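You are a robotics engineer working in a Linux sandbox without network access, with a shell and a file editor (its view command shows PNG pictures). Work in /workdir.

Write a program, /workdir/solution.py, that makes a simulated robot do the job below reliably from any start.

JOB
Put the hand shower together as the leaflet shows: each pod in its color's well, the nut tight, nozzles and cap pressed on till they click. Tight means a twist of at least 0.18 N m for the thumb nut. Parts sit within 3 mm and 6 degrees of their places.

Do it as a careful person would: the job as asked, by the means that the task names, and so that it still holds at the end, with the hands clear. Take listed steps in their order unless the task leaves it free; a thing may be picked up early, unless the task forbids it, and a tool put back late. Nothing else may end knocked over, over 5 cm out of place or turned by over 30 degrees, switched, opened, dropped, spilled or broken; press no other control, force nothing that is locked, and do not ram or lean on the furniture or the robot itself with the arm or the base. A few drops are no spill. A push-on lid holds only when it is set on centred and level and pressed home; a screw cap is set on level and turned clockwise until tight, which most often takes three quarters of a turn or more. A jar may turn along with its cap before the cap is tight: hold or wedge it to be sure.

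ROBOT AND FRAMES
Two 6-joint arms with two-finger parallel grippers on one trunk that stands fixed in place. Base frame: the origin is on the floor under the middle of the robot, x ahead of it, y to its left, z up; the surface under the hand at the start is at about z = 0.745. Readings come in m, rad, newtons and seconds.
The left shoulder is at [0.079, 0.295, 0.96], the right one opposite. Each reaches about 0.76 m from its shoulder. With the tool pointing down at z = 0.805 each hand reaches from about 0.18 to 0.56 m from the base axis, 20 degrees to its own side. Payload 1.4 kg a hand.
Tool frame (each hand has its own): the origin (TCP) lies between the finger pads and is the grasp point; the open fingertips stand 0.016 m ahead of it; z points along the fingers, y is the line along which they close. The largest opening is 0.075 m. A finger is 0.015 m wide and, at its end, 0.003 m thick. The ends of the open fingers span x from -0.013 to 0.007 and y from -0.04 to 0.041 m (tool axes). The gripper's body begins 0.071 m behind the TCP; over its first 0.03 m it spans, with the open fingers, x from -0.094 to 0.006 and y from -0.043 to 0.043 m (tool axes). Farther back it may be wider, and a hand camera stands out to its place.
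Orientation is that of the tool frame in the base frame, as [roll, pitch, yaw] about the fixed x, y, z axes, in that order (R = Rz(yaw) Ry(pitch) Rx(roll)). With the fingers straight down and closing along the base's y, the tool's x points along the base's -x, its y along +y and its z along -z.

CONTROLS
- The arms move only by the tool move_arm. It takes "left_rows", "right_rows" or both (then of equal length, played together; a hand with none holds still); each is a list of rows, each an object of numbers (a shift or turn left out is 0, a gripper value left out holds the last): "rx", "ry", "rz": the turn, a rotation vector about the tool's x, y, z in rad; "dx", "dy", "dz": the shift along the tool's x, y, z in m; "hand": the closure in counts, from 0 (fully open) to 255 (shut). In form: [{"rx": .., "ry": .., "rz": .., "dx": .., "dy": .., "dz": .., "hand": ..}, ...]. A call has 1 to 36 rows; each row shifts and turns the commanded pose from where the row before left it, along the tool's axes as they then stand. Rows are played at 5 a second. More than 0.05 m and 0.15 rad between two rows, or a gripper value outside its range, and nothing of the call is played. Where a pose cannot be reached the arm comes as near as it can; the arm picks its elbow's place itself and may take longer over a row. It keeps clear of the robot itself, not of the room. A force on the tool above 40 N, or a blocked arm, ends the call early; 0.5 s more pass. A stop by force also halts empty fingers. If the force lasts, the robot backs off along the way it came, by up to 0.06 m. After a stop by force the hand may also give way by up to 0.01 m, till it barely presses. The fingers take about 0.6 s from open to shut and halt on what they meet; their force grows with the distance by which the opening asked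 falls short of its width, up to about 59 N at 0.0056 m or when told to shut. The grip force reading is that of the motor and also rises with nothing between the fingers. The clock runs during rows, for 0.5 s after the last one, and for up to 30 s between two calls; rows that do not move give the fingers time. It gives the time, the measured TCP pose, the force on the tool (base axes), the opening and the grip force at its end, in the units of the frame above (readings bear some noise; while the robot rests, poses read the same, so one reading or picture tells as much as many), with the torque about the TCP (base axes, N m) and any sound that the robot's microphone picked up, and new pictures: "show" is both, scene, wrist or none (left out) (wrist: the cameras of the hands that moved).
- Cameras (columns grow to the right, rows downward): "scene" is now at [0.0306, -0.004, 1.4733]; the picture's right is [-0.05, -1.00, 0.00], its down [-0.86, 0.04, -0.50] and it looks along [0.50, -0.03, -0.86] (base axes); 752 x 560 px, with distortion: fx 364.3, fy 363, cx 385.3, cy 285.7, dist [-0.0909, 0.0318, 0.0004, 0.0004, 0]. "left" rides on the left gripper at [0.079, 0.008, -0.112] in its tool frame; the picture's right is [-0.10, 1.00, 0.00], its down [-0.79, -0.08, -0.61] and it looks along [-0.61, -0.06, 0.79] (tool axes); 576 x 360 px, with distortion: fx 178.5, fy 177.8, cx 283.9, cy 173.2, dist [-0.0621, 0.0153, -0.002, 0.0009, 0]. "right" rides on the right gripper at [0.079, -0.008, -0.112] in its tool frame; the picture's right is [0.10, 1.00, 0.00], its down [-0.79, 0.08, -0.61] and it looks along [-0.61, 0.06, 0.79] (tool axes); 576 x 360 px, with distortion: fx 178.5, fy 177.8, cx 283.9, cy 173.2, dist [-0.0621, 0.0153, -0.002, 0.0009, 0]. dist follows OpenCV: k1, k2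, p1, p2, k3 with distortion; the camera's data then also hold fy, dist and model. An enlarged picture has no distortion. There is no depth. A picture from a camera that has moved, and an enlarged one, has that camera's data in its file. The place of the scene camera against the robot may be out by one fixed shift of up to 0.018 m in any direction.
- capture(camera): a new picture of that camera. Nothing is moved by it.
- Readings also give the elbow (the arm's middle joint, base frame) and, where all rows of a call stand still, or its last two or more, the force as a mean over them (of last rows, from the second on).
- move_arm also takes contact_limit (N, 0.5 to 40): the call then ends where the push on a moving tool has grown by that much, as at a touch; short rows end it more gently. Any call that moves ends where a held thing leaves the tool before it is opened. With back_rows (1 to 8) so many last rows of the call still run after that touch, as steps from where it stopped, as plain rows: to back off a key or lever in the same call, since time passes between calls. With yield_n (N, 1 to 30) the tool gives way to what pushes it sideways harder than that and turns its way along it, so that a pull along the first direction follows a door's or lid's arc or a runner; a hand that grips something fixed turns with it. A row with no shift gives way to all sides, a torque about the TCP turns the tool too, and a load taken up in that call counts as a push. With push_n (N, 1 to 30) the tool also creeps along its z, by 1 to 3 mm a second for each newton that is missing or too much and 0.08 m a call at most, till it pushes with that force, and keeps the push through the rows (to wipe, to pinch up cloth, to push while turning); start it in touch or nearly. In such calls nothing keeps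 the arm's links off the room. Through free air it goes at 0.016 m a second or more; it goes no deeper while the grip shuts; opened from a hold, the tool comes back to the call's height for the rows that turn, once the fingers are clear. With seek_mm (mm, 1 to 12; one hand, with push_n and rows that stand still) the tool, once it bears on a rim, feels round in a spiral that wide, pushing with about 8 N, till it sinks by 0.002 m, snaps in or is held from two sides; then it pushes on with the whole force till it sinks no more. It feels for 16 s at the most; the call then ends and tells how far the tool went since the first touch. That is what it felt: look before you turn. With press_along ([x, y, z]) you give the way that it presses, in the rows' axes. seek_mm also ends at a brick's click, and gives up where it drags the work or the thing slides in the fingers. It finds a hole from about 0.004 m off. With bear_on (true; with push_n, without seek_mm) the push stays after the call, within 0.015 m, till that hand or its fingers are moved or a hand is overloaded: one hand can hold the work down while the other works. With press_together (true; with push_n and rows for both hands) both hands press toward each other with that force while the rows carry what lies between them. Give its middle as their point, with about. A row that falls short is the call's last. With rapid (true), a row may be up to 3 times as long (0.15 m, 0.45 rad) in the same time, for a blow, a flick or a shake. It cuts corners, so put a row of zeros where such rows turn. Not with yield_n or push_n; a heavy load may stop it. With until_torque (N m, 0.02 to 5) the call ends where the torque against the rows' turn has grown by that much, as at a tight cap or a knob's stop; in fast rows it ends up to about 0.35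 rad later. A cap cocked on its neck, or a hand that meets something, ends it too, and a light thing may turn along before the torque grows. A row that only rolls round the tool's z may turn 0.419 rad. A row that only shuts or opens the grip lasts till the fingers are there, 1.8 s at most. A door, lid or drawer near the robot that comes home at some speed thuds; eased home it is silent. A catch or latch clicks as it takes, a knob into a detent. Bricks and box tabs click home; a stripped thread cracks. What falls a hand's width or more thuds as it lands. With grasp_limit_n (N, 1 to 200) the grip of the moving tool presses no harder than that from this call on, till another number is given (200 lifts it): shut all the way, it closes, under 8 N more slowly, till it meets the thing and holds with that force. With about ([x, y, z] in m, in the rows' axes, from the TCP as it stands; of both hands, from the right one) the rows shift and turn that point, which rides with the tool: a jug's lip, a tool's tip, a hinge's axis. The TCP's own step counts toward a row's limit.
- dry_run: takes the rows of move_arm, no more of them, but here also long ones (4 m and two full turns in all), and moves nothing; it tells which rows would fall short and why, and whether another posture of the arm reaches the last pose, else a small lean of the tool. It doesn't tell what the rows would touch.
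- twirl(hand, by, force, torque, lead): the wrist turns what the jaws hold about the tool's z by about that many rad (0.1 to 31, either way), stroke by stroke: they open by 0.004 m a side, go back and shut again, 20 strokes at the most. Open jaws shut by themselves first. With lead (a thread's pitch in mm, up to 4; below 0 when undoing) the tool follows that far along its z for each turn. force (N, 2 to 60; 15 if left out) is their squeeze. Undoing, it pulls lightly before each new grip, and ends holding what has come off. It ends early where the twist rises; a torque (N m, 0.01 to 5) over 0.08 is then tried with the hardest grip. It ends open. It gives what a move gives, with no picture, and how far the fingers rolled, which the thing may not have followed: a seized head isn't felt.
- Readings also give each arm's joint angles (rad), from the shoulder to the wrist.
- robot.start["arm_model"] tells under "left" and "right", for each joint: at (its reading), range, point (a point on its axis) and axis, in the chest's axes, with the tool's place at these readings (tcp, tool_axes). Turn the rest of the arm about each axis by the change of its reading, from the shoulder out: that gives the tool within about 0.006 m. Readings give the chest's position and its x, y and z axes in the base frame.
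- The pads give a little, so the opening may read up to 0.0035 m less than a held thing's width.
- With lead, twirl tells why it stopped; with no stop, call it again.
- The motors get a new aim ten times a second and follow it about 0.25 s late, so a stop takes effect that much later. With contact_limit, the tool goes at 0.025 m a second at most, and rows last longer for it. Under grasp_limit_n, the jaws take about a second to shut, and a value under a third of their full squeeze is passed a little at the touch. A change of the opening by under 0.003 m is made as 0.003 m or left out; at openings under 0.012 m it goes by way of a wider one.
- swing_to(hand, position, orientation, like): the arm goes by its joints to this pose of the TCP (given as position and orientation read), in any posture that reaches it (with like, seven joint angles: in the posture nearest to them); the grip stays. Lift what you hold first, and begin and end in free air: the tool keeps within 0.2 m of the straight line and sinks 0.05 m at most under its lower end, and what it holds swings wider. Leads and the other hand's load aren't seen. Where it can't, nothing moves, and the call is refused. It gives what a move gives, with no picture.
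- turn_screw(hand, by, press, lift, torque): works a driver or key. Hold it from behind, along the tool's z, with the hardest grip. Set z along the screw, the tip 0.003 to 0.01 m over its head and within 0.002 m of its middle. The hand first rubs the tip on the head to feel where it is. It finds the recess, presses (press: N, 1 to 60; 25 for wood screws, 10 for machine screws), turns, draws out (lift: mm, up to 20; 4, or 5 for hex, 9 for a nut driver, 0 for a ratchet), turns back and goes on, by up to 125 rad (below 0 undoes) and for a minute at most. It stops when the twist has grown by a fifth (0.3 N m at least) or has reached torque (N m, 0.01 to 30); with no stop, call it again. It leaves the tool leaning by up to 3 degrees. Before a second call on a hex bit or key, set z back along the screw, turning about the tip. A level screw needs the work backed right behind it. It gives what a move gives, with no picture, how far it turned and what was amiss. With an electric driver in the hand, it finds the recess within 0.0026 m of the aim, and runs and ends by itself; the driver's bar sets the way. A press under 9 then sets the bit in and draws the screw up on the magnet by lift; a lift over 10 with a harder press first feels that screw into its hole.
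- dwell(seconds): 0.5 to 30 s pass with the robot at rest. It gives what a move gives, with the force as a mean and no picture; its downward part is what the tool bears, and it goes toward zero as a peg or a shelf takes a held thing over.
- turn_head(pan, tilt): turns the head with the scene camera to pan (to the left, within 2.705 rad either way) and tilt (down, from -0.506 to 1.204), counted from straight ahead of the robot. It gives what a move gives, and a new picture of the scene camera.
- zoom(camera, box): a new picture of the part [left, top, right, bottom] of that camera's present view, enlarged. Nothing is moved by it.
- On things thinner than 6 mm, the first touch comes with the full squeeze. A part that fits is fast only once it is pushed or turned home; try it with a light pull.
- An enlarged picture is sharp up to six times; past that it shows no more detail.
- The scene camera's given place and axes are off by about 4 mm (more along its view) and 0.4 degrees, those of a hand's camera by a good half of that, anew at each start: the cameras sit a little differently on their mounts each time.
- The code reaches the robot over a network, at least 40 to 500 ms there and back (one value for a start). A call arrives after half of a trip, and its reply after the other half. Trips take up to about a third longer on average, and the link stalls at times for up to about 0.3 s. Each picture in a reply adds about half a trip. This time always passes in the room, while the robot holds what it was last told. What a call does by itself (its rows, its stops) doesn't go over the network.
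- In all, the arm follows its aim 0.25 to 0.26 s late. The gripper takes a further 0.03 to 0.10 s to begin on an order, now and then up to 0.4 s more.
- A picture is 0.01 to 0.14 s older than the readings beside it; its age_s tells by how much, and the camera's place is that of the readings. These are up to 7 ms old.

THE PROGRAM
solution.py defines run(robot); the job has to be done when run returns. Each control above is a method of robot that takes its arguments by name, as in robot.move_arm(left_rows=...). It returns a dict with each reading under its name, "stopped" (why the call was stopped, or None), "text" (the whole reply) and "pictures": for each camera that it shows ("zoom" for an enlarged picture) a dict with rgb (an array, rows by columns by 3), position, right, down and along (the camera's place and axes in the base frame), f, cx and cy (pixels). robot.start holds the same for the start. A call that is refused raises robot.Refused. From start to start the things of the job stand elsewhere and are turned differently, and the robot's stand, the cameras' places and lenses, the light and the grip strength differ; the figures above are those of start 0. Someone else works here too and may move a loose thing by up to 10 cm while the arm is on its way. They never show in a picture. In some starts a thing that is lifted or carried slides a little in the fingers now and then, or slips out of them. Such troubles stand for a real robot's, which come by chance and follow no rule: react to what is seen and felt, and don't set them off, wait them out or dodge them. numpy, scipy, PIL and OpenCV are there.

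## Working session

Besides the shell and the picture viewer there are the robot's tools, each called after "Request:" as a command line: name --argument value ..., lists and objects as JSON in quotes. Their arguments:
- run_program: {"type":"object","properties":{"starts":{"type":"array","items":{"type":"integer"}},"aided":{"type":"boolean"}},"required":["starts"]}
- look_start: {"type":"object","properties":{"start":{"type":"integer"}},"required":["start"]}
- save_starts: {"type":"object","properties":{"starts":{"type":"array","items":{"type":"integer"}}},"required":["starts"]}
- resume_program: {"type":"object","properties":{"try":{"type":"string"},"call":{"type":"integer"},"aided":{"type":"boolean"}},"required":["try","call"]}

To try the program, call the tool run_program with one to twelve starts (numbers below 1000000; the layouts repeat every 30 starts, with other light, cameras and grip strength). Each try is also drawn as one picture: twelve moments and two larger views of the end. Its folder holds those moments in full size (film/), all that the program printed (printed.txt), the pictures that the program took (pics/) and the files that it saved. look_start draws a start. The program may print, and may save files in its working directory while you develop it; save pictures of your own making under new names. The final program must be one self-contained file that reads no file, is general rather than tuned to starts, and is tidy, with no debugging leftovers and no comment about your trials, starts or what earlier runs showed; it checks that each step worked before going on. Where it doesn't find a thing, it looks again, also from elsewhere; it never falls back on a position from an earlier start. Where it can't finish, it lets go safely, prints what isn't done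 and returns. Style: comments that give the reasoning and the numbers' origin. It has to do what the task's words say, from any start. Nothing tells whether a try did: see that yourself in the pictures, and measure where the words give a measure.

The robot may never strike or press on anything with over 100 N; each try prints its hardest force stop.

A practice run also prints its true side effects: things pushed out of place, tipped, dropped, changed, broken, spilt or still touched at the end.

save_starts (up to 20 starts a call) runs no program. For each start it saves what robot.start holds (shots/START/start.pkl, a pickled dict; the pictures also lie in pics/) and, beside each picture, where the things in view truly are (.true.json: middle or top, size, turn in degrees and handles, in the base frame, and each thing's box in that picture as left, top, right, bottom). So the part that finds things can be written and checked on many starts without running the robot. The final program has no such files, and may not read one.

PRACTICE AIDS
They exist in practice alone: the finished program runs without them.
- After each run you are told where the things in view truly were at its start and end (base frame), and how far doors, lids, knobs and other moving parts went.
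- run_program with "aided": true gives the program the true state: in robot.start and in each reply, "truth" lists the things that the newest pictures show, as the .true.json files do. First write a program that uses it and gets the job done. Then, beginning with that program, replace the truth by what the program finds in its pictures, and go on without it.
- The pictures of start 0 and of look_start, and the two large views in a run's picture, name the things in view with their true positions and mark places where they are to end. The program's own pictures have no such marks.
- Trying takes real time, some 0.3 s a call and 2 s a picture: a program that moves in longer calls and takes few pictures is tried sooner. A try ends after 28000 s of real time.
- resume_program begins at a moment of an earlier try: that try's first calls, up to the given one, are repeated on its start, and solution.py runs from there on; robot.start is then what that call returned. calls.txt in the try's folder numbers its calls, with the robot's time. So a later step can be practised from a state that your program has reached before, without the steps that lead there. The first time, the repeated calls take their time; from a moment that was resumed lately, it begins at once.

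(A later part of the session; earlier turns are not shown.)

View /workdir/v/a.png

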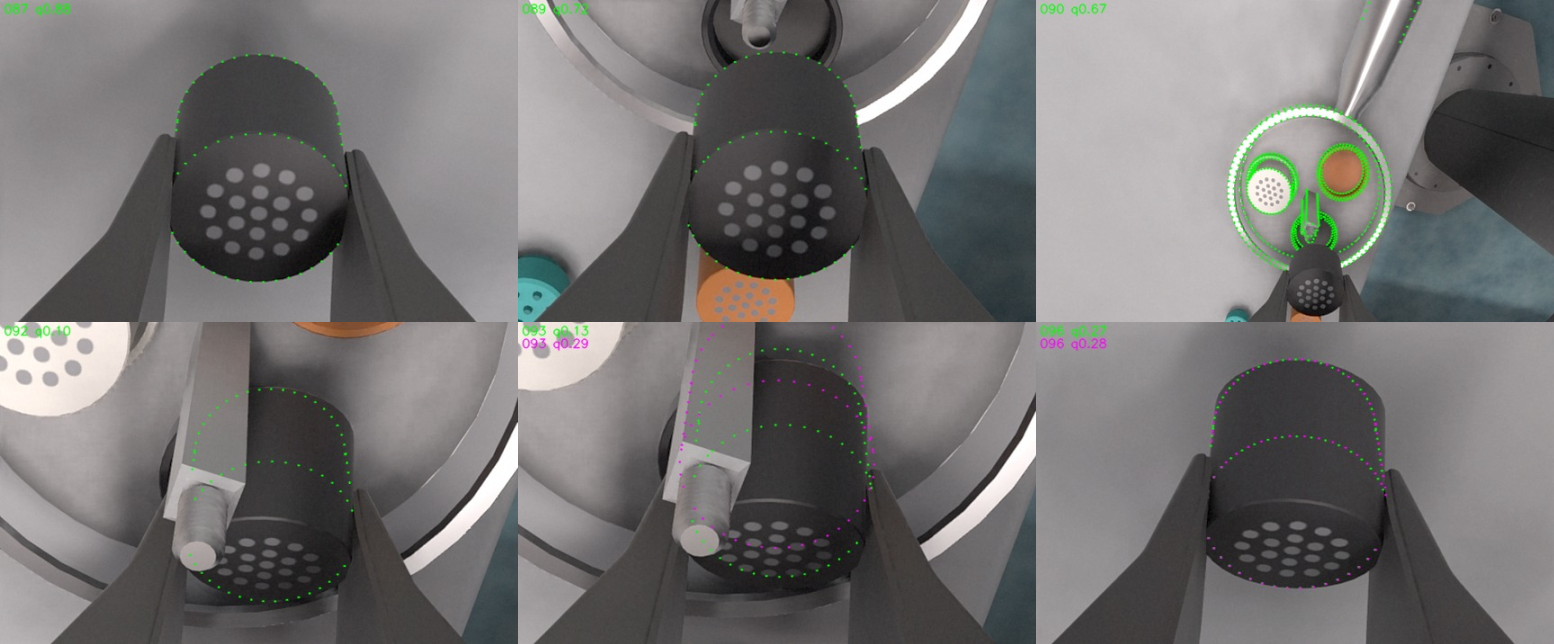

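```bash
cd /workdir && awk '$1>=385 && $1<=425' runs/024_start115/log.txt | cut -c1-190 | grep -v "^.*TEXT"; echo ......;  awk '$1>=561 && $1<=680' runs/024_start115/log.txt | cut -c1-170 | grep -v "measure body"
```

```text
385   728     feel q0.63 n528 dx [0.0 0.0 0.0 0.3 0.0 0.2] grip [19.4 -0.0 34.1]
386   730     move to [ 473.3 -350.4   45.4] tcp[ 466.1 -347.3   37.9] foot[ 476.5 -346.8    0.1] lean 2.0 F[0.7 0.7 1.8] Mz -0.02 w 24.4
387   732     move to [ 473.3 -350.4   32.4] tcp[ 472.9 -347.9   32.6] foot[ 484.5 -347.4   -4.9] lean 0.2 F[-0.3  1.0  3.7] Mz -0.04 w 24.4
390   735     move to [ 473.3 -346.7   58.0] tcp[ 477.7 -346.4   64.2] F[ 0.3 -0.3  0.5] Mz -0.02 w 33.5
391   735     measure face plate q0.62 n600 dx [-0.2  0.5 -0.1  0.3 -1.0  1.0 -0.8  0.4 -0.0] at [ 484.4 -346.9] 60.1 err [  3.4 -14.0  -2.8   5.3  -2.0   2.2]
391   735   take right face plate@[ 484.4 -346.9] (-0.07781,0,1)
391   735    approach right face plate@[ 484.4 -346.9] [ 485.4 -346.9   37.0]
392   740     travel right to [ 485.4 -346.9   61.0] tcp[ 483.2 -347.2   61.9] F[-2.7  0.3 -0.2] Mz -0.03 w 33.5
394   741     measure face plate q0.66 n512 dx [-0.9 -2.4 -0.8  1.4  4.1  2.1 -0.1  1.8  0.0] at [ 483.4 -349.3] 59.3 err [ 4.8 -9.9 -0.7  5.3 -0.2  2.2]
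395   744    move to [ 484.4 -349.4   37.0] tcp[ 484.8 -349.2   39.7] F[-1.3  0.0  0.4] Mz 0.02 w 39.5
396   744    measure face plate q0.65 n494 dx [ 0.1 -0.0 -0.1 -0.2  0.0  0.4  0.1  0.3  0.0] at [ 483.5 -349.3] 59.2 err [ 4.5 -9.9 -0.4  5.4  0.1  2.3]
397   747    move to [ 484.3 -349.5   35.2] tcp[ 484.6 -349.4   37.0] F[-1.3 -0.6  0.4] Mz 0.00 w 39.5
398   747    measure face plate q0.65 n495 dx [ 0.1 -0.1 -0.0 -0.1  0.1  0.1  0.0  0.1  0.0] at [ 483.6 -349.5] 59.2 err [ 4.5 -9.9 -0.3  5.4  0.1  2.3]
399   749    shut tcp[ 484.7 -349.5   37.2] F[-1.4  0.2 -0.0] Mz -0.01 w 24.7
400   751     STOPPED stopped in row 7 (right hand): the held thing left the tool; the commanded pose is now the measured one
401   752    !! move Stopped('stopped in row 7 (right hand): the held thing left the tool; the commanded pose is now the measured one')
401   752   !! take Stopped('stopped in row 7 (right hand): the held thing left the tool; the commanded pose is now the measured one')
401   752  !! assemble Stopped('stopped in row 7 (right hand): the held thing left the tool; the commanded pose is now the measured one')
401   752  PRINT Trouble: stopped in row 7 (right hand): the held thing left the tool; the commanded pose is now the measured one.
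401   752  withdraw
404   756   move to [ 483.9 -349.6  120.5] tcp[ 484.1 -350.1  119.6] F[ 1.0 -0.5 -0.8] Mz 0.03 w 9.9
404   756  survey
412   761   find  8 body@[365.8  40.7] face plate@[ 474.7 -358.4] cap@[415.7 -88.4] nozzle@[392.8 254.7] thumb nut@[ 513.0 -239.8] nozzle@[ 465.7 -230.7] nozzle@[ 369.9 -271.3] nozzle@[411.0
412   761  assemble
412   761   take right face plate@[ 474.7 -358.4] (-0.1177,0,1)
412   761    approach right face plate@[ 474.7 -358.4] [ 475.7 -358.5   37.0]
413   774     travel right to [ 475.7 -358.5   61.0] tcp[ 476.9 -358.9   61.9] F[ 0.8 -0.3  1.0] Mz 0.03 w 9.9
415   775     measure face plate q0.63 n503 dx [ 1.4 -4.5 -0.3 -1.6  5.1 -0.4  0.1  0.2  0.1] at [ 476.1 -362.9] 56.9 err [ 2.9 -4.8 -0.6  5.5  0.3  2.4]
416   778    move to [ 477.1 -363.0   37.0] tcp[ 478.6 -361.3   39.0] F[ 0.3  0.6 -0.1] Mz 0.04 w 40.0
417   778    measure face plate q0.65 n491 dx [-0.0 -0.8 -0.2  0.1  1.6  0.3  0.1  0.1  0.1] at [ 476.1 -363.7] 56.7 err [ 3.0 -3.2 -0.4  5.6  0.4  2.5]
418   781    move to [ 476.1 -364.9   35.7] tcp[ 474.8 -361.3   35.9] F[-0.7  0.4 -1.0] Mz -0.02 w 40.0
419   781    measure face plate q0.66 n489 dx [-0.0 -0.4  0.0  0.0  0.3  0.1  0.0  0.0  0.0] at [ 476.1 -364.1] 56.7 err [ 3.0 -2.9 -0.3  5.6  0.4  2.5]
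420   785    inch [ 1.9 -3.0] tcp[ 475.9 -362.5   35.9] F[-1.0  0.7  0.1] Mz -0.01 w 40.0
421   786    shut tcp[ 476.0 -362.7   35.9] F[-1.0  0.3  0.0] Mz -0.01 w 24.7
422   789    move to [ 476.0 -362.7   80.9] tcp[ 476.3 -362.2   78.5] foot[ 476.2 -362.7   42.6] lean 0.4 F[ 2.8 -0.3 -0.6] Mz 0.02 w 24.7
423   789    feel q0.76 n450 dx [-0.2  0.3 -0.1 -0.1 -0.1  0.0] grip [-0.3  0.3 35.8]
424   794   travel right to [365.5  40.8 124.8] tcp[364.1  41.7 123.8] foot[364.0  41.6  88.0] lean 0.7 F[ 0.9  0.2 -0.1] Mz 0.00 w 24.7
425   794   feel q0.73 n448 dx [ 0.1  0.0  0.1 -0.0  0.2 -0.1] grip [-0.2  0.3 35.9]
425   794   peek right face plate
......
561  1138   inspect thumb nut q0.47 n192 [-0.1 -0.0  0.0 -0.0] model h 65.7
561  1138  CHECKPOINT tighten thumb nut
561  1138  assemble
561  1138   take left nozzle@[411.0 168.1] (-0.3966,0,1)
561  1138    approach left nozzle@[411.0 168.1] [412.0 167.7  23.5]
562  1144     travel left to [412.0 167.7  57.5] tcp[415.4 174.7  54.5] F[ 0.0 -1.1 -0.6] Mz 0.00 w 45.0
564  1145     measure nozzle q0.89 n112 dx [-1.9 -0.7  0.0  0.7  0.3  0.7 -0.0 -0.0  0.0] at [409.1 167.5] 0.0 err [ 7.8 12.4 -3.2  2.6  1.3 -0.4]
565  1148    move to [410.1 167.1  23.5] tcp[415.8 171.0  28.3] F[-2.1  0.3  2.0] Mz -0.03 w 36.1
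566  1148    measure nozzle q0.36 n103 dx [-0.3 -1.3  0.0  0.4  1.6  0.4  0.0 -0.0  0.0] at [408.8 166.1] 0.0 err [ 8.1 14.0 -2.8  2.6  1.2 -0.4]
567  1151    move to [405.9 163.2  20.3] tcp[412.6 169.7  20.3] F[-1.8  0.9 -0.5] Mz -0.03 w 36.1
568  1151    measure nozzle q0.83 n116 dx [-0.3  1.2 -0.0  0.2 -0.6 -0.4 -0.2 -0.1 -0.0] at [408.5 167.3] 0.0 err [ 8.3 13.3 -3.2  2.5  1.1 -0.4]
569  1154    move to [405.4 162.9  21.6] tcp[412.9 169.2  22.1] F[-1.1  0.4  0.6] Mz 0.01 w 36.1
570  1154    measure nozzle q0.83 n115 dx [ 0.3 -0.1  0.0 -0.1  0.0 -0.1 -0.0 -0.0  0.0] at [408.8 167.2] 0.0 err [ 8.2 13.4 -3.3  2.4  1.1 -0.4]
571  1158    inch [-3.2 -2.2] tcp[416.9 170.5  26.5] F[-0.5  0.5  1.0] Mz 0.03 w 36.1
572  1160    move to [405.7 162.8  22.0] tcp[412.2 169.4  21.5] F[ 0.5 -0.8  0.2] Mz 0.01 w 36.1
573  1160    measure nozzle q0.83 n115 dx [ 0.1  0.1 -0.0 -0.0 -0.0 -0.2 -0.0 -0.0 -0.0] at [408.9 167.4] -0.0 err [ 8.2 13.3 -3.5  2.4  1.1 -0.4]
574  1163    move to [405.8 163.0  22.4] tcp[413.5 168.8  22.8] F[-1.7  0.7  0.2] Mz 0.02 w 36.1
575  1163    measure nozzle q0.85 n112 dx [-0.1  0.2 -0.0  0.0 -0.0 -0.1  0.0 -0.0 -0.0] at [408.8 167.5] -0.0 err [ 8.2 13.3 -3.5  2.4  1.1 -0.4]
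576  1167    inch [-4.1 -1.8] tcp[416.8 170.7  27.1] F[-1.1 -0.3  0.5] Mz 0.02 w 36.1
577  1169    move to [405.7 163.2  22.5] tcp[412.9 169.1  23.3] F[-0.6  0.7  0.4] Mz 0.00 w 36.1
578  1169    measure nozzle q0.86 n112 dx [-0.2 -0.2  0.0  0.0  0.0  0.1 -0.0 -0.0 -0.0] at [408.6 167.4] 0.0 err [ 8.3 13.3 -3.5  2.4  1.0 -0.4]
579  1173    inch [-3.4 -2.0] tcp[416.3 171.2  27.5] F[-3.4  0.7 -0.9] Mz 0.02 w 36.1
580  1175    shut tcp[416.4 171.0  27.5] F[-2.6  0.6  0.5] Mz 0.01 w 19.8
581  1177    move to [416.4 171.0  72.5] tcp[422.3 174.0  72.8] foot[416.7 175.8  45.2] lean 0.2 F[-2.0  0.4 -1.1] Mz -0.01 w 19.8
582  1177    feel q0.56 n92 dx [ 0.2 -0.1  0.9 -0.0  0.3 -0.0] grip [ 6.1 -0.1 28.5]
583  1180   travel left to [381.4  85.3 126.2] tcp[390.6  90.8 125.2] foot[385.2  88.0  96.7] lean 0.2 F[ 1.6 -0.8 -0.4] Mz -0.01 w 19.8
584  1180   feel q0.58 n93 dx [-0.2  0.0  0.5  0.0  0.0 -0.0] grip [ 5.9 -0.0 29.0]
585  1180   clicks_home left nozzle
586  1185    move to [384.2  84.0  89.0] tcp[392.7  89.1  89.0] foot[387.7  86.4  60.0] lean 0.2 F[-1.9  1.4 -0.2] Mz 0.03 w 20.5
587  1185     feel q0.68 n93 dx [ 0.1  0.1 -0.2 -0.0 -0.1  0.0] grip [ 6.1  0.1 28.7]
587  1185    gauge [-10.6  -4.4] h 60.6 tcp[392.9  89.3  89.3] foot[387.8  86.6  60.6] lean 0.5 F[-1.9  1.4 -0.2] Mz 0.03 w 20.5
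588  1189    move to [380.7  80.2  88.7] tcp[389.8  86.5  88.2] foot[384.4  84.0  59.5] lean 0.2 F[ 0.2  0.6 -0.3] Mz -0.05 w 20.5
589  1189     feel q0.67 n93 dx [ 0.3  0.1 -0.4 -0.0  0.0  0.0] grip [ 6.4  0.2 28.3]
589  1189    gauge [-6.7 -2.5] h 59.7 tcp[389.6  86.8  88.0] foot[383.9  84.2  59.7] lean 0.2 F[ 0.2  0.6 -0.3] Mz -0.05 w 20.5
590  1194    move to [381.1  79.1  88.5] tcp[390.2  85.7  88.6] foot[384.5  83.1  60.3] lean 0.1 F[-1.1  1.0 -0.8] Mz 0.03 w 20.5
591  1194     feel q0.72 n93 dx [ 0.1  0.0 -0.4 -0.0 -0.0  0.0] grip [ 6.5  0.3 27.9]
591  1194    gauge [-7.2 -1.2] h 60.8 tcp[390.0  85.7  88.7] foot[384.2  83.1  60.8] lean 0.2 F[-1.1  1.0 -0.8] Mz 0.03 w 20.5
592  1198    move to [381.0  79.3  88.0] tcp[389.8  85.7  88.4] foot[383.9  83.1  60.4] lean 0.2 F[0.0 0.9 1.1] Mz 0.00 w 20.5
593  1198     feel q0.70 n93 dx [ 0.1  0.0 -0.0 -0.0  0.0  0.0] grip [ 6.5  0.3 27.9]
593  1198    gauge [-6.5 -1.2] h 60.4 tcp[389.6  85.7  88.3] foot[383.7  83.1  60.4] lean 0.2 F[0.0 0.9 1.1] Mz 0.00 w 20.5
594  1203    inch [-4.3 -2.5] tcp[393.2  87.6  92.7] foot[387.2  84.6  64.8] lean 0.6 F[-2.6  1.6  0.0] Mz 0.00 w 20.5
595  1203     feel q0.78 n94 dx [-0.0 -0.0  0.1 -0.0  0.1  0.0] grip [ 6.5  0.3 28.0]
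595  1203    gauge [-8.8 -0.5] h 65.2 tcp[392.7  87.0  93.1] foot[386.7  83.9  65.2] lean 0.7 F[-2.6  1.6  0.0] Mz 0.00 w 20.5
596  1207    move to [381.8  80.9  88.0] tcp[390.2  87.1  87.5] foot[384.4  84.4  59.5] lean 0.2 F[-2.5  2.3 -1.2] Mz 0.02 w 20.5
597  1207     feel q0.70 n95 dx [ 0.0  0.0  0.0 -0.0  0.1  0.0] grip [ 6.5  0.3 28.1]
597  1207    gauge [-7.4 -2.9] h 59.5 tcp[390.0  87.9  87.5] foot[384.2  85.2  59.5] lean 0.2 F[-2.5  2.3 -1.2] Mz 0.02 w 20.5
598  1210    dip 0.01045 [ 6.5  0.3 28.1] tcp[389.1  88.2  81.4] foot[382.7  85.8  53.4] lean 1.4 F[-2.3  2.2  5.6] Mz 0.00 w 20.5
599  1210     feel q0.71 n93 dx [ 0.1 -0.0 -0.4 -0.0 -0.1  0.0] grip [ 6.6  0.3 27.6]
599  1210    gauge [-5.3 -3.6] h 54.8 tcp[388.6  88.0  82.4] foot[382.1  85.6  54.8] lean 1.5 F[-2.3  2.2  5.6] Mz 0.00 w 20.5
600  1217    stir [-5.3 -3.6] [ 6.6  0.3 27.6] 0.006 tcp[387.8  87.2  82.7] foot[381.0  84.4  55.2] lean 1.8 F[-1.0  0.9  4.4] Mz 0.01 w 20.5
601  1219    press 8 tcp[390.4  90.4  81.2] foot[383.5  87.8  53.8] lean 2.2 F[-2.8 -0.4  9.2] Mz 0.02 w 20.5
602  1219     feel q0.65 n94 dx [ 0.1 -0.0 -0.3 -0.0 -0.2  0.0] grip [ 6.8  0.3 27.3]
602  1219    gauge [-4.5 -2.6] h 55.0 tcp[389.6  89.8  82.1] foot[382.5  86.9  55.0] lean 2.0 F[-2.8 -0.4  9.2] Mz 0.02 w 20.5
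603  1223    press 14 tcp[389.2  90.0  79.8] foot[381.7  87.1  52.9] lean 3.1 F[-2.6 -1.0 15.7] Mz 0.01 w 20.5
604  1223     feel q0.49 n92 dx [-0.7 -0.1 -0.1 -0.0  0.1 -0.0] grip [ 6.0  0.2 27.2]
604  1223    gauge [-3.7 -2.5] h 54.3 tcp[388.7  90.1  81.2] foot[381.8  87.3  54.3] lean 3.3 F[-2.6 -1.0 15.7] Mz 0.01 w 20.5
605  1226    press 19 tcp[383.3  86.9  75.0] foot[375.2  83.7  48.5] lean 5.9 F[-2.7 -3.0 19.0] Mz -0.02 w 20.5
606  1226     feel q0.35 n78 dx [-2.4 -0.3 -0.9 -0.0  0.2 -0.0] grip [ 3.7 -0.1 26.4]
606  1226    gauge [0.8 0.9] h 49.5 tcp[383.0  86.8  75.4] foot[377.3  84.3  49.5] lean 6.1 F[-2.7 -3.0 19.0] Mz -0.02 w 20.5
607  1230    press 23 tcp[382.9  86.8  73.6] foot[376.6  84.2  47.8] lean 7.4 F[-1.8 -1.3 25.3] Mz 0.04 w 20.5
608  1230     feel q0.33 n78 dx [-0.9 -0.2 -0.1 -0.0  0.1 -0.0] grip [ 2.7 -0.3 26.3]
608  1230    gauge [0.7 0.8] h 48.6 tcp[382.4  86.7  74.4] foot[377.1  84.3  48.6] lean 7.4 F[-1.8 -1.3 25.3] Mz 0.04 w 20.5
609  1233   move to [382.4  86.7  91.8] tcp[388.8  88.6  90.4] foot[383.6  86.2  64.6] lean 7.3 F[ 1.0 -0.5 -0.7] Mz -0.02 w 20.5
610  1233   clicks_home left nozzle
611  1237    move to [381.7  84.5  86.3] tcp[389.7  90.4  84.6] foot[387.6  88.8  58.3] lean 0.2 F[-0.1  0.8 -1.0] Mz 0.00 w 20.5
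612  1237     feel q0.46 n77 dx [-0.3  0.0  0.4  0.0  0.1 -0.0] grip [ 2.4 -0.2 26.6]
612  1237    gauge [-10.9  -7.5] h 58.7 tcp[389.9  91.7  85.3] foot[388.2  90.3  58.7] lean 0.1 F[-0.1  0.8 -1.0] Mz 0.00 w 20.5
613  1241    move to [377.1  79.0  87.8] tcp[386.4  85.2  88.2] foot[384.6  83.7  61.5] lean 0.0 F[-1.6  1.7  0.7] Mz 0.00 w 20.5
614  1241     feel q0.46 n77 dx [-0.1 -0.0  0.1 -0.0  0.0  0.0] grip [ 2.3 -0.3 26.7]
614  1241    gauge [-7.5 -1.6] h 61.5 tcp[386.3  85.5  88.3] foot[384.7  84.1  61.5] lean 0.0 F[-1.6  1.7  0.7] Mz 0.00 w 20.5
615  1245    move to [376.9  78.7  87.3] tcp[386.8  84.8  88.2] foot[385.1  83.4  61.5] lean 0.1 F[-1.3  0.8  0.8] Mz 0.01 w 20.5
616  1245     feel q0.45 n77 dx [-0.0 -0.0  0.1 -0.0  0.0  0.0] grip [ 2.2 -0.3 26.8]
616  1245    gauge [-7.8 -1.1] h 61.2 tcp[386.4  85.2  88.0] foot[384.8  83.8  61.2] lean 0.1 F[-1.3  0.8  0.8] Mz 0.01 w 20.5
617  1250    move to [376.7  78.9  86.9] tcp[385.9  85.3  86.9] foot[384.3  84.0  60.1] lean 0.1 F[-0.6  0.3  0.3] Mz -0.02 w 20.5
618  1250     feel q0.47 n75 dx [-0.0  0.1  0.0  0.0 -0.0  0.0] grip [ 2.2 -0.2 26.8]
618  1250    gauge [-7.0 -1.6] h 59.9 tcp[385.6  85.5  86.8] foot[384.0  84.2  59.9] lean 0.1 F[-0.6  0.3  0.3] Mz -0.02 w 20.5
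619  1254    move to [376.7  78.8  86.9] tcp[384.8  85.7  85.7] foot[383.2  84.3  58.8] lean 0.1 F[ 0.3  0.8 -0.2] Mz 0.00 w 20.5
620  1254     feel q0.44 n77 dx [-0.0 -0.0  0.1 -0.0 -0.0  0.0] grip [ 2.2 -0.3 26.9]
620  1254    gauge [-5.5 -2.1] h 58.9 tcp[384.2  85.8  85.9] foot[382.6  84.5  58.9] lean 0.2 F[ 0.3  0.8 -0.2] Mz 0.00 w 20.5
621  1259    inch [-3.8 -3.1] tcp[388.4  87.7  89.8] foot[386.6  86.0  62.9] lean 0.7 F[-2.3  1.3 -0.6] Mz 0.00 w 20.5
622  1259     feel q0.49 n75 dx [-0.1  0.0  0.1 -0.0  0.0  0.0] grip [ 2.1 -0.2 27.0]
622  1259    gauge [-8.4 -1.2] h 62.8 tcp[387.8  87.2  89.8] foot[386.2  85.6  62.8] lean 0.7 F[-2.3  1.3 -0.6] Mz 0.00 w 20.5
623  1263    dip 0.01384 [ 2.1 -0.2 27.0] tcp[384.4  87.9  77.2] foot[382.0  86.6  50.3] lean 2.1 F[-2.6  0.8  3.6] Mz 0.00 w 20.5
624  1263     feel q0.44 n77 dx [-0.0 -0.0  0.0 -0.0 -0.0  0.0] grip [ 2.0 -0.3 27.0]
624  1263    gauge [-3.8 -2.3] h 51.1 tcp[383.8  88.1  78.1] foot[381.4  86.8  51.1] lean 2.2 F[-2.6  0.8  3.6] Mz 0.00 w 20.5
625  1270    stir [-3.8 -2.3] [ 2.0 -0.3 27.0] 0.006 tcp[380.9  86.0  75.5] foot[377.7  84.2  48.7] lean 3.8 F[-2.6  0.7  1.9] Mz 0.03 w 20.5
626  1272    press 8 tcp[382.1  87.3  73.5] foot[378.7  85.4  46.7] lean 4.4 F[-3.4 -0.4  9.6] Mz 0.03 w 20.5
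627  1272     feel q0.38 n78 dx [ 0.0  0.0 -0.2 -0.0  0.0 -0.0] grip [ 2.0 -0.3 26.8]
627  1272    gauge [-0.4  0.3] h 47.8 tcp[381.7  86.8  74.4] foot[378.3  85.0  47.8] lean 4.5 F[-3.4 -0.4  9.6] Mz 0.03 w 20.5
628  1275    press 14 tcp[382.4  87.4  73.2] foot[378.6  85.4  46.6] lean 5.2 F[-2.6 -0.9 16.2] Mz 0.03 w 20.5
629  1275     feel q0.38 n75 dx [ 0.1  0.0 -0.1 -0.0 -0.0  0.0] grip [ 2.1 -0.2 26.7]
629  1275    gauge [-0.2  0.3] h 47.7 tcp[381.9  87.2  74.2] foot[378.1  85.2  47.7] lean 5.3 F[-2.6 -0.9 16.2] Mz 0.03 w 20.5
630  1279    press 19 tcp[382.3  87.5  73.2] foot[378.2  85.4  46.8] lean 6.0 F[-2.1 -1.4 22.3] Mz 0.01 w 20.5
631  1279     feel q0.39 n74 dx [ 0.0  0.0 -0.1  0.0  0.0 -0.0] grip [ 2.1 -0.2 26.6]
631  1279    gauge [-0.1  0.3] h 47.7 tcp[382.0  87.4  74.0] foot[377.9  85.4  47.7] lean 5.8 F[-2.1 -1.4 22.3] Mz 0.01 w 20.5
632  1282    press 23 tcp[382.3  87.9  72.9] foot[377.8  85.7  46.7] lean 6.7 F[-1.4 -1.5 25.5] Mz -0.01 w 20.5
633  1282     feel q0.34 n76 dx [-0.0  0.0 -0.2  0.0 -0.0  0.0] grip [ 2.1 -0.2 26.4]
633  1282    gauge [0.1 0.4] h 47.4 tcp[382.2  87.8  73.5] foot[377.7  85.6  47.4] lean 6.7 F[-1.4 -1.5 25.5] Mz -0.01 w 20.5
634  1285   move to [382.2  87.8  92.0] tcp[388.6  89.3  91.6] foot[384.2  87.2  65.6] lean 6.6 F[ 0.5 -0.6  1.0] Mz 0.00 w 20.5
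635  1285   clicks_home left nozzle
636  1288    move to [381.6  84.9  86.4] tcp[389.1  89.2  86.3] foot[387.4  87.9  59.9] lean 0.4 F[ 1.1 -1.1  0.1] Mz 0.07 w 20.5
637  1288     feel q0.49 n74 dx [ 0.1 -0.0 -0.1 -0.0 -0.1  0.0] grip [ 2.2 -0.2 26.3]
637  1288    gauge [-9.8 -5.2] h 60.5 tcp[389.2  90.2  86.7] foot[387.5  88.9  60.5] lean 0.1 F[ 1.1 -1.1  0.1] Mz 0.07 w 20.5
638  1292    move to [377.5  81.0  86.4] tcp[385.4  85.8  86.4] foot[383.7  84.5  60.2] lean 0.2 F[ 0.7 -0.2  0.3] Mz -0.02 w 20.5
639  1292     feel q0.47 n74 dx [ 0.0 -0.0 -0.2 -0.0 -0.0  0.0] grip [ 2.2 -0.2 26.1]
639  1292    gauge [-5.9 -1.3] h 60.1 tcp[385.1  85.9  86.2] foot[383.4  84.5  60.1] lean 0.1 F[ 0.7 -0.2  0.3] Mz -0.02 w 20.5
640  1297    inch [-3.7 -2.5] tcp[388.4  87.9  91.0] foot[386.5  86.2  64.9] lean 0.8 F[-1.6  0.2  0.8] Mz 0.01 w 20.5
641  1297     feel q0.51 n74 dx [ 0.0 -0.0 -0.0  0.0 -0.0  0.0] grip [ 2.3 -0.2 26.0]
641  1297    gauge [-7.7 -1.1] h 64.9 tcp[387.9  87.4  91.0] foot[385.9  85.7  64.9] lean 0.7 F[-1.6  0.2  0.8] Mz 0.01 w 20.5
642  1301    move to [378.1  81.2  86.1] tcp[386.2  87.5  86.0] foot[384.5  86.1  60.0] lean 0.1 F[-1.6  1.2 -0.9] Mz -0.04 w 20.5
643  1301     feel q0.50 n73 dx [ 0.1 -0.0 -0.1 -0.0 -0.1  0.0] grip [ 2.4 -0.3 25.9]
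643  1301    gauge [-7.2 -3.1] h 60.0 tcp[386.2  87.9  85.9] foot[384.4  86.4  60.0] lean 0.2 F[-1.6  1.2 -0.9] Mz -0.04 w 20.5
644  1304    move to [377.2  79.6  86.0] tcp[385.5  85.8  85.8] foot[383.8  84.3  59.8] lean 0.1 F[-1.7  0.8 -0.8] Mz -0.01 w 20.5
645  1304     feel q0.50 n73 dx [ 0.1  0.0 -0.1  0.0 -0.1  0.0] grip [ 2.4 -0.2 25.9]
645  1304    gauge [-6.1 -1.1] h 59.8 tcp[385.2  85.9  85.6] foot[383.4  84.3  59.8] lean 0.1 F[-1.7  0.8 -0.8] Mz -0.01 w 20.5
646  1309    inch [-4.1 -2.3] tcp[388.7  88.2  89.8] foot[386.6  86.4  64.0] lean 0.6 F[-2.8  1.1  0.0] Mz 0.01 w 20.5
647  1309     feel q0.51 n73 dx [-0.1 -0.0  0.0 -0.0 -0.0  0.0] grip [ 2.4 -0.2 25.9]
647  1309    gauge [-7.9 -1.4] h 64.3 tcp[388.0  88.0  90.2] foot[386.0  86.3  64.3] lean 0.6 F[-2.8  1.1  0.0] Mz 0.01 w 20.5
648  1312    dip 0.01532 [ 2.4 -0.2 25.9] tcp[385.1  89.6  77.7] foot[382.2  88.2  51.9] lean 2.4 F[-2.9  1.5  4.5] Mz 0.02 w 20.5
649  1312     feel q0.49 n75 dx [ 0.0  0.0 -0.0  0.0 -0.0  0.0] grip [ 2.4 -0.2 25.9]
649  1312    gauge [-3.7 -3.2] h 52.5 tcp[384.7  89.5  78.3] foot[381.8  88.0  52.5] lean 2.4 F[-2.9  1.5  4.5] Mz 0.02 w 20.5
650  1319    stir [-3.7 -3.2] [ 2.4 -0.2 25.9] 0.006 tcp[381.2  86.4  75.2] foot[377.6  84.5  49.5] lean 3.9 F[-1.9  0.2  2.6] Mz 0.01 w 20.5
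651  1321    press 8 tcp[382.3  87.8  73.2] foot[378.4  85.9  47.6] lean 4.6 F[-3.6 -0.1  9.5] Mz 0.01 w 20.5
652  1321     feel q0.41 n73 dx [ 0.0  0.1 -0.1  0.0 -0.1  0.0] grip [ 2.4 -0.1 25.8]
652  1321    gauge [-0.1  0.3] h 48.3 tcp[382.1  87.5  73.8] foot[378.2  85.6  48.3] lean 4.5 F[-3.6 -0.1  9.5] Mz 0.01 w 20.5
653  1324    press 14 tcp[382.5  87.9  72.3] foot[378.1  85.8  46.9] lean 5.5 F[-2.7 -1.0 16.9] Mz -0.01 w 20.5
654  1324     feel q0.41 n75 dx [ 0.1  0.0 -0.1  0.0 -0.0  0.0] grip [ 2.5 -0.1 25.6]
654  1324    gauge [0.1 0.4] h 48.3 tcp[382.3  87.7  73.6] foot[377.9  85.7  48.3] lean 5.5 F[-2.7 -1.0 16.9] Mz -0.01 w 20.5
655  1327    press 19 tcp[383.1  88.2  72.8] foot[378.2  86.1  47.6] lean 6.5 F[-2.0 -1.2 21.5] Mz 0.00 w 20.5
656  1327     feel q0.39 n74 dx [ 0.1  0.0 -0.2  0.0 -0.0  0.0] grip [ 2.5 -0.1 25.4]
656  1327    gauge [0.4 0.4] h 48.4 tcp[382.4  88.0  73.4] foot[377.6  85.8  48.4] lean 6.4 F[-2.0 -1.2 21.5] Mz 0.00 w 20.5
657  1330    press 23 tcp[383.0  88.2  72.5] foot[377.8  85.9  47.6] lean 7.3 F[-1.5 -1.3 25.8] Mz -0.01 w 20.5
658  1330     feel q0.41 n74 dx [-0.0 -0.0 -0.1  0.0 -0.1  0.0] grip [ 2.5 -0.1 25.3]
658  1330    gauge [0.5 0.5] h 48.2 tcp[382.8  88.4  73.0] foot[377.6  86.1  48.2] lean 7.3 F[-1.5 -1.3 25.8] Mz -0.01 w 20.5
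659  1333   move to [382.8  88.4  90.8] tcp[388.9  92.2  89.3] foot[383.7  89.9  64.4] lean 7.2 F[-0.9 -0.5 -0.5] Mz -0.01 w 20.5
659  1333  !! assemble Trouble('the nozzle does not go home')
659  1333  PRINT Trouble: the nozzle does not go home.
659  1333  withdraw
660  1335   move to [388.9  92.2 130.7] tcp[396.4  93.4 130.4] foot[391.3  91.0 105.5] lean 7.2 F[ 2.9 -1.2  0.0] Mz 0.01 w 20.5
660  1335   put left T[408.6 167.4]
661  1339    travel left to [411.2 166.8  80.3] tcp[417.5 170.3  79.1] foot[414.9 171.0  53.8] lean 0.2 F[ 2.0 -0.9 -0.5] Mz 0.02 w 20.5
662  1339    feel q0.53 n73 dx [ 1.1  0.1 -1.3  0.0 -0.1  0.0] grip [ 3.6  0.1 24.1]
663  1341    move to [412.2 166.3  32.0] tcp[417.2 170.1  31.1] foot[413.5 171.2   7.1] lean 0.3 F[-1.0 -0.3  0.8] Mz -0.01 w 20.5
664  1343    move to [412.2 166.3  19.0] tcp[416.8 170.1  26.4] foot[413.0 171.3   2.4] lean 0.5 F[-1.2  0.7  7.6] Mz 0.01 w 20.5
667  1347    move to [423.7 173.2  64.1] tcp[430.0 175.2  63.6] F[-1.1 -0.7 -0.4] Mz -0.01 w 29.6
668  1347    measure nozzle q0.35 n111 dx [-0.4  1.9 -0.0  0.8 -3.1 -8.0 -0.6  0.8  0.1] at [412.6 173.2] 0.7 err [ 9.1 10.9 -7.9  1.1  1.3  0.1]
668  1347  survey
676  1354   find  6 body@[366.9  48.9] cap@[415.7 -88.4] nozzle@[392.8 254.7] nozzle@[ 465.7 -230.7] nozzle@[ 369.9 -271.3] nozzle@[414.5 173.1]
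676  1354  assemble
676  1354   take left nozzle@[414.5 173.1] (-0.3797,0,1)
676  1354    approach left nozzle@[414.5 173.1] [415.4 172.7  23.5]
677  1366     travel left to [415.4 172.7  57.5] tcp[424.2 177.0  57.9] F[-0.1  0.3  0.0] Mz -0.04 w 29.6
679  1367     measure nozzle q0.30 n112 dx [-1.6 -0.5 -0.0  0.7  0.0 -0.5  0.2  0.3  0.0] at [414.5 173.1] -0.0 err [ 9.1 10.9 -7.9  1.1  1.3  0.1]
679  1367    !! approach Trouble('the nozzle is not where it was')
679  1367   !! take Trouble('the nozzle is not where it was')
679  1367  !! assemble Trouble('the nozzle is not where it was')
679  1367  PRINT Trouble: the nozzle is not where it was.
679  1367  withdraw
```

```bash
cd /workdir && for s in 132 118 110 112; do echo == $s; grep "PRINT\|STOPPED" runs/024_start$s/log.txt | cut -c1-130; done; echo; awk '$1>=30 && $1<=75' runs/024_start132/log.txt | cut -c1-190 | grep -B8 -A12 "PRINT"; grep -B14 -A3 "PRINT Trouble: the nozzle cannot" runs/024_start112/log.txt | cut -c1-190
```

```text
== 132
 57   107  PRINT Trouble: the white pod is not where it was.
499  1095  PRINT Trouble: the nozzle cannot be set down as it is held.
565  1234  PRINT Trouble: the nozzle is not where it was.
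576  1248  PRINT Trouble: there is no way to move the nozzle.
583  1260  PRINT Trouble: there is no way to move the nozzle.
590  1272  PRINT Trouble: there is no way to move the nozzle.
597  1284  PRINT Trouble: there is no way to move the nozzle.
604  1295  PRINT Trouble: there is no way to move the nozzle.
604  1295  PRINT Not done: nozzle, cap
== 118
471  1056  PRINT Trouble: the nozzle cannot be set down as it is held.
496  1098  PRINT Trouble: the nozzle cannot be set down as it is held.
554  1209  PRINT Trouble: the nozzle cannot be set down as it is held.
654  1410  PRINT The hand shower is assembled.
== 110
473   976  PRINT Trouble: the nozzle cannot be set down as it is held.
623  1264  PRINT Trouble: no hand can take the nozzle to the body.
668  1332  PRINT Trouble: no hand can take the nozzle to the body.
711  1390  PRINT Trouble: no hand can take the nozzle to the body.
757  1453  PRINT Trouble: no hand can take the nozzle to the body.
806  1522  PRINT Trouble: no hand can take the nozzle to the body.
852  1586  PRINT Trouble: no hand can take the nozzle to the body.
856  1594  PRINT Not done: nozzle, cap
== 112
412   883  PRINT Trouble: the nozzle cannot be set down as it is held.
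633  1320  PRINT The hand shower is assembled.

 54    98  assemble
 54    98   take left white pod@[560.7 341.2] (-1.742,0,1)
 54    98    approach left white pod@[560.7 341.2] [560.5 340.2  28.5]
 55   106     travel left to [560.5 340.2  57.5] tcp[560.5 337.2  56.4] F[-2.6  0.6 -0.9] Mz 0.01 w 17.0
 57   107     measure white pod q0.12 n133 dx [  7.9  -8.2  -0.0 -12.4  13.5  -5.3   0.0   0.2  -1.1] at [560.7 341.2] -0.0 err [ 3.3 -3.9 -3.2 -3.2  2.2  1.6]
 57   107    !! approach Trouble('the white pod is not where it was')
 57   107   !! take Trouble('the white pod is not where it was')
 57   107  !! assemble Trouble('the white pod is not where it was')
 57   107  PRINT Trouble: the white pod is not where it was.
 57   107  withdraw
 60   113   move to [560.9 336.7 120.6] tcp[560.4 336.1 115.2] F[-2.2  0.4 -0.3] Mz 0.00 w 51.0
 60   113  survey
 68   121   find  14 spreader plate@[799.8 331.9] spacer ring@[572.9 226.7] rotor@[422.8 298.0] body@[415.6  66.7] face plate@[ 633.9 -371.3] black pod@[472.9 407.8] orange pod@[439.5 156.5]
 68   121  assemble
 68   121   take left white pod@[490.6 300.2] (0.009549,0,1)
 68   121    approach left white pod@[490.6 300.2] [491.6 300.2  28.5]
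 69   136     travel left to [491.6 300.2  57.5] tcp[492.9 300.1  56.7] F[ 1.3 -0.3 -0.3] Mz 0.00 w 51.0
 71   137     measure white pod q0.87 n156 dx [ 0.2 -2.2 -0.0 -0.6  5.9  2.1  1.4  0.3 -0.3] at [490.8 298.0] -0.0 err [ 2.8  2.0 -1.1 -1.9  2.6  1.3]
 72   140    move to [491.8 298.0  28.5] tcp[491.9 299.3  29.0] F[-3.0  0.0  0.0] Mz -0.04 w 42.0
 73   140    measure white pod q0.78 n156 dx [-0.1  0.0 -0.0  0.2 -0.1  0.2  0.0 -0.1 -0.0] at [490.7 298.0] -0.0 err [ 3.0  1.9 -0.9 -1.8  2.5  1.3]
 74   142    shut tcp[493.3 298.9  30.1] F[-2.7  0.1 -0.3] Mz 0.00 w 26.5
401   862  assemble
401   862   take right nozzle@[ 448.9 -211.4] (0.2223,0,1)
401   862    approach right nozzle@[ 448.9 -211.4] [ 449.9 -211.1   23.5]
402   869     travel right to [ 449.9 -211.1   57.5] tcp[ 446.9 -208.0   55.9] F[-1.5 -0.7 -0.7] Mz -0.03 w 45.2
404   870     measure nozzle q0.90 n112 dx [-1.7 -1.7 -0.0  0.4  0.4  0.1  0.0 -0.0  0.0] at [ 447.2 -213.1] -0.0 err [-1.5  0.7 -3.6 -1.0  0.1  0.9]
405   873    move to [ 448.1 -212.9   23.5] tcp[ 447.6 -209.8   26.1] F[-0.1  0.2 -0.4] Mz -0.01 w 36.1
406   873    measure nozzle q0.84 n112 dx [ 0.1 -0.4  0.0 -0.1  0.3  0.1 -0.0  0.0 -0.0] at [ 447.2 -213.5] 0.0 err [-1.6  1.1 -3.5 -1.1  0.1  0.9]
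407   876    move to [ 448.6 -215.3   21.7] tcp[ 446.6 -212.4   22.4] F[-2.3  0.0 -0.7] Mz 0.02 w 36.1
408   876    measure nozzle q0.81 n117 dx [ 0.1 -0.3 -0.0 -0.0  0.2 -0.1 -0.0  0.0 -0.0] at [ 447.3 -213.8] -0.0 err [-1.6  1.2 -3.6 -1.1  0.1  0.9]
409   880    inch [ 1.6 -1.5] tcp[ 445.9 -212.0   23.1] F[-0.5  0.5 -0.4] Mz -0.01 w 36.1
410   881    shut tcp[ 446.6 -212.1   22.7] F[ 0.9  0.0 -0.1] Mz 0.02 w 19.8
411   883    move to [ 446.6 -212.1   67.7] tcp[ 444.6 -212.3   70.6] foot[ 445.0 -212.5   47.8] lean 0.2 F[-1.2 -1.0 -1.7] Mz 0.00 w 19.8
412   883    feel q0.60 n69 dx [-0.8  0.3  0.4  0.0  0.0 -0.0] grip [-1.0  0.3 23.2]
412   883  !! assemble Trouble('the nozzle cannot be set down as it is held')
412   883  PRINT Trouble: the nozzle cannot be set down as it is held.
412   883  withdraw
413   886   move to [ 444.9 -212.4  128.2] tcp[ 443.2 -212.3  130.2] foot[ 444.4 -212.0  107.0] lean 0.3 F[ 2.2  0.9 -0.5] Mz -0.02 w 19.8
413   886   put right T[ 447.3 -213.8]
```

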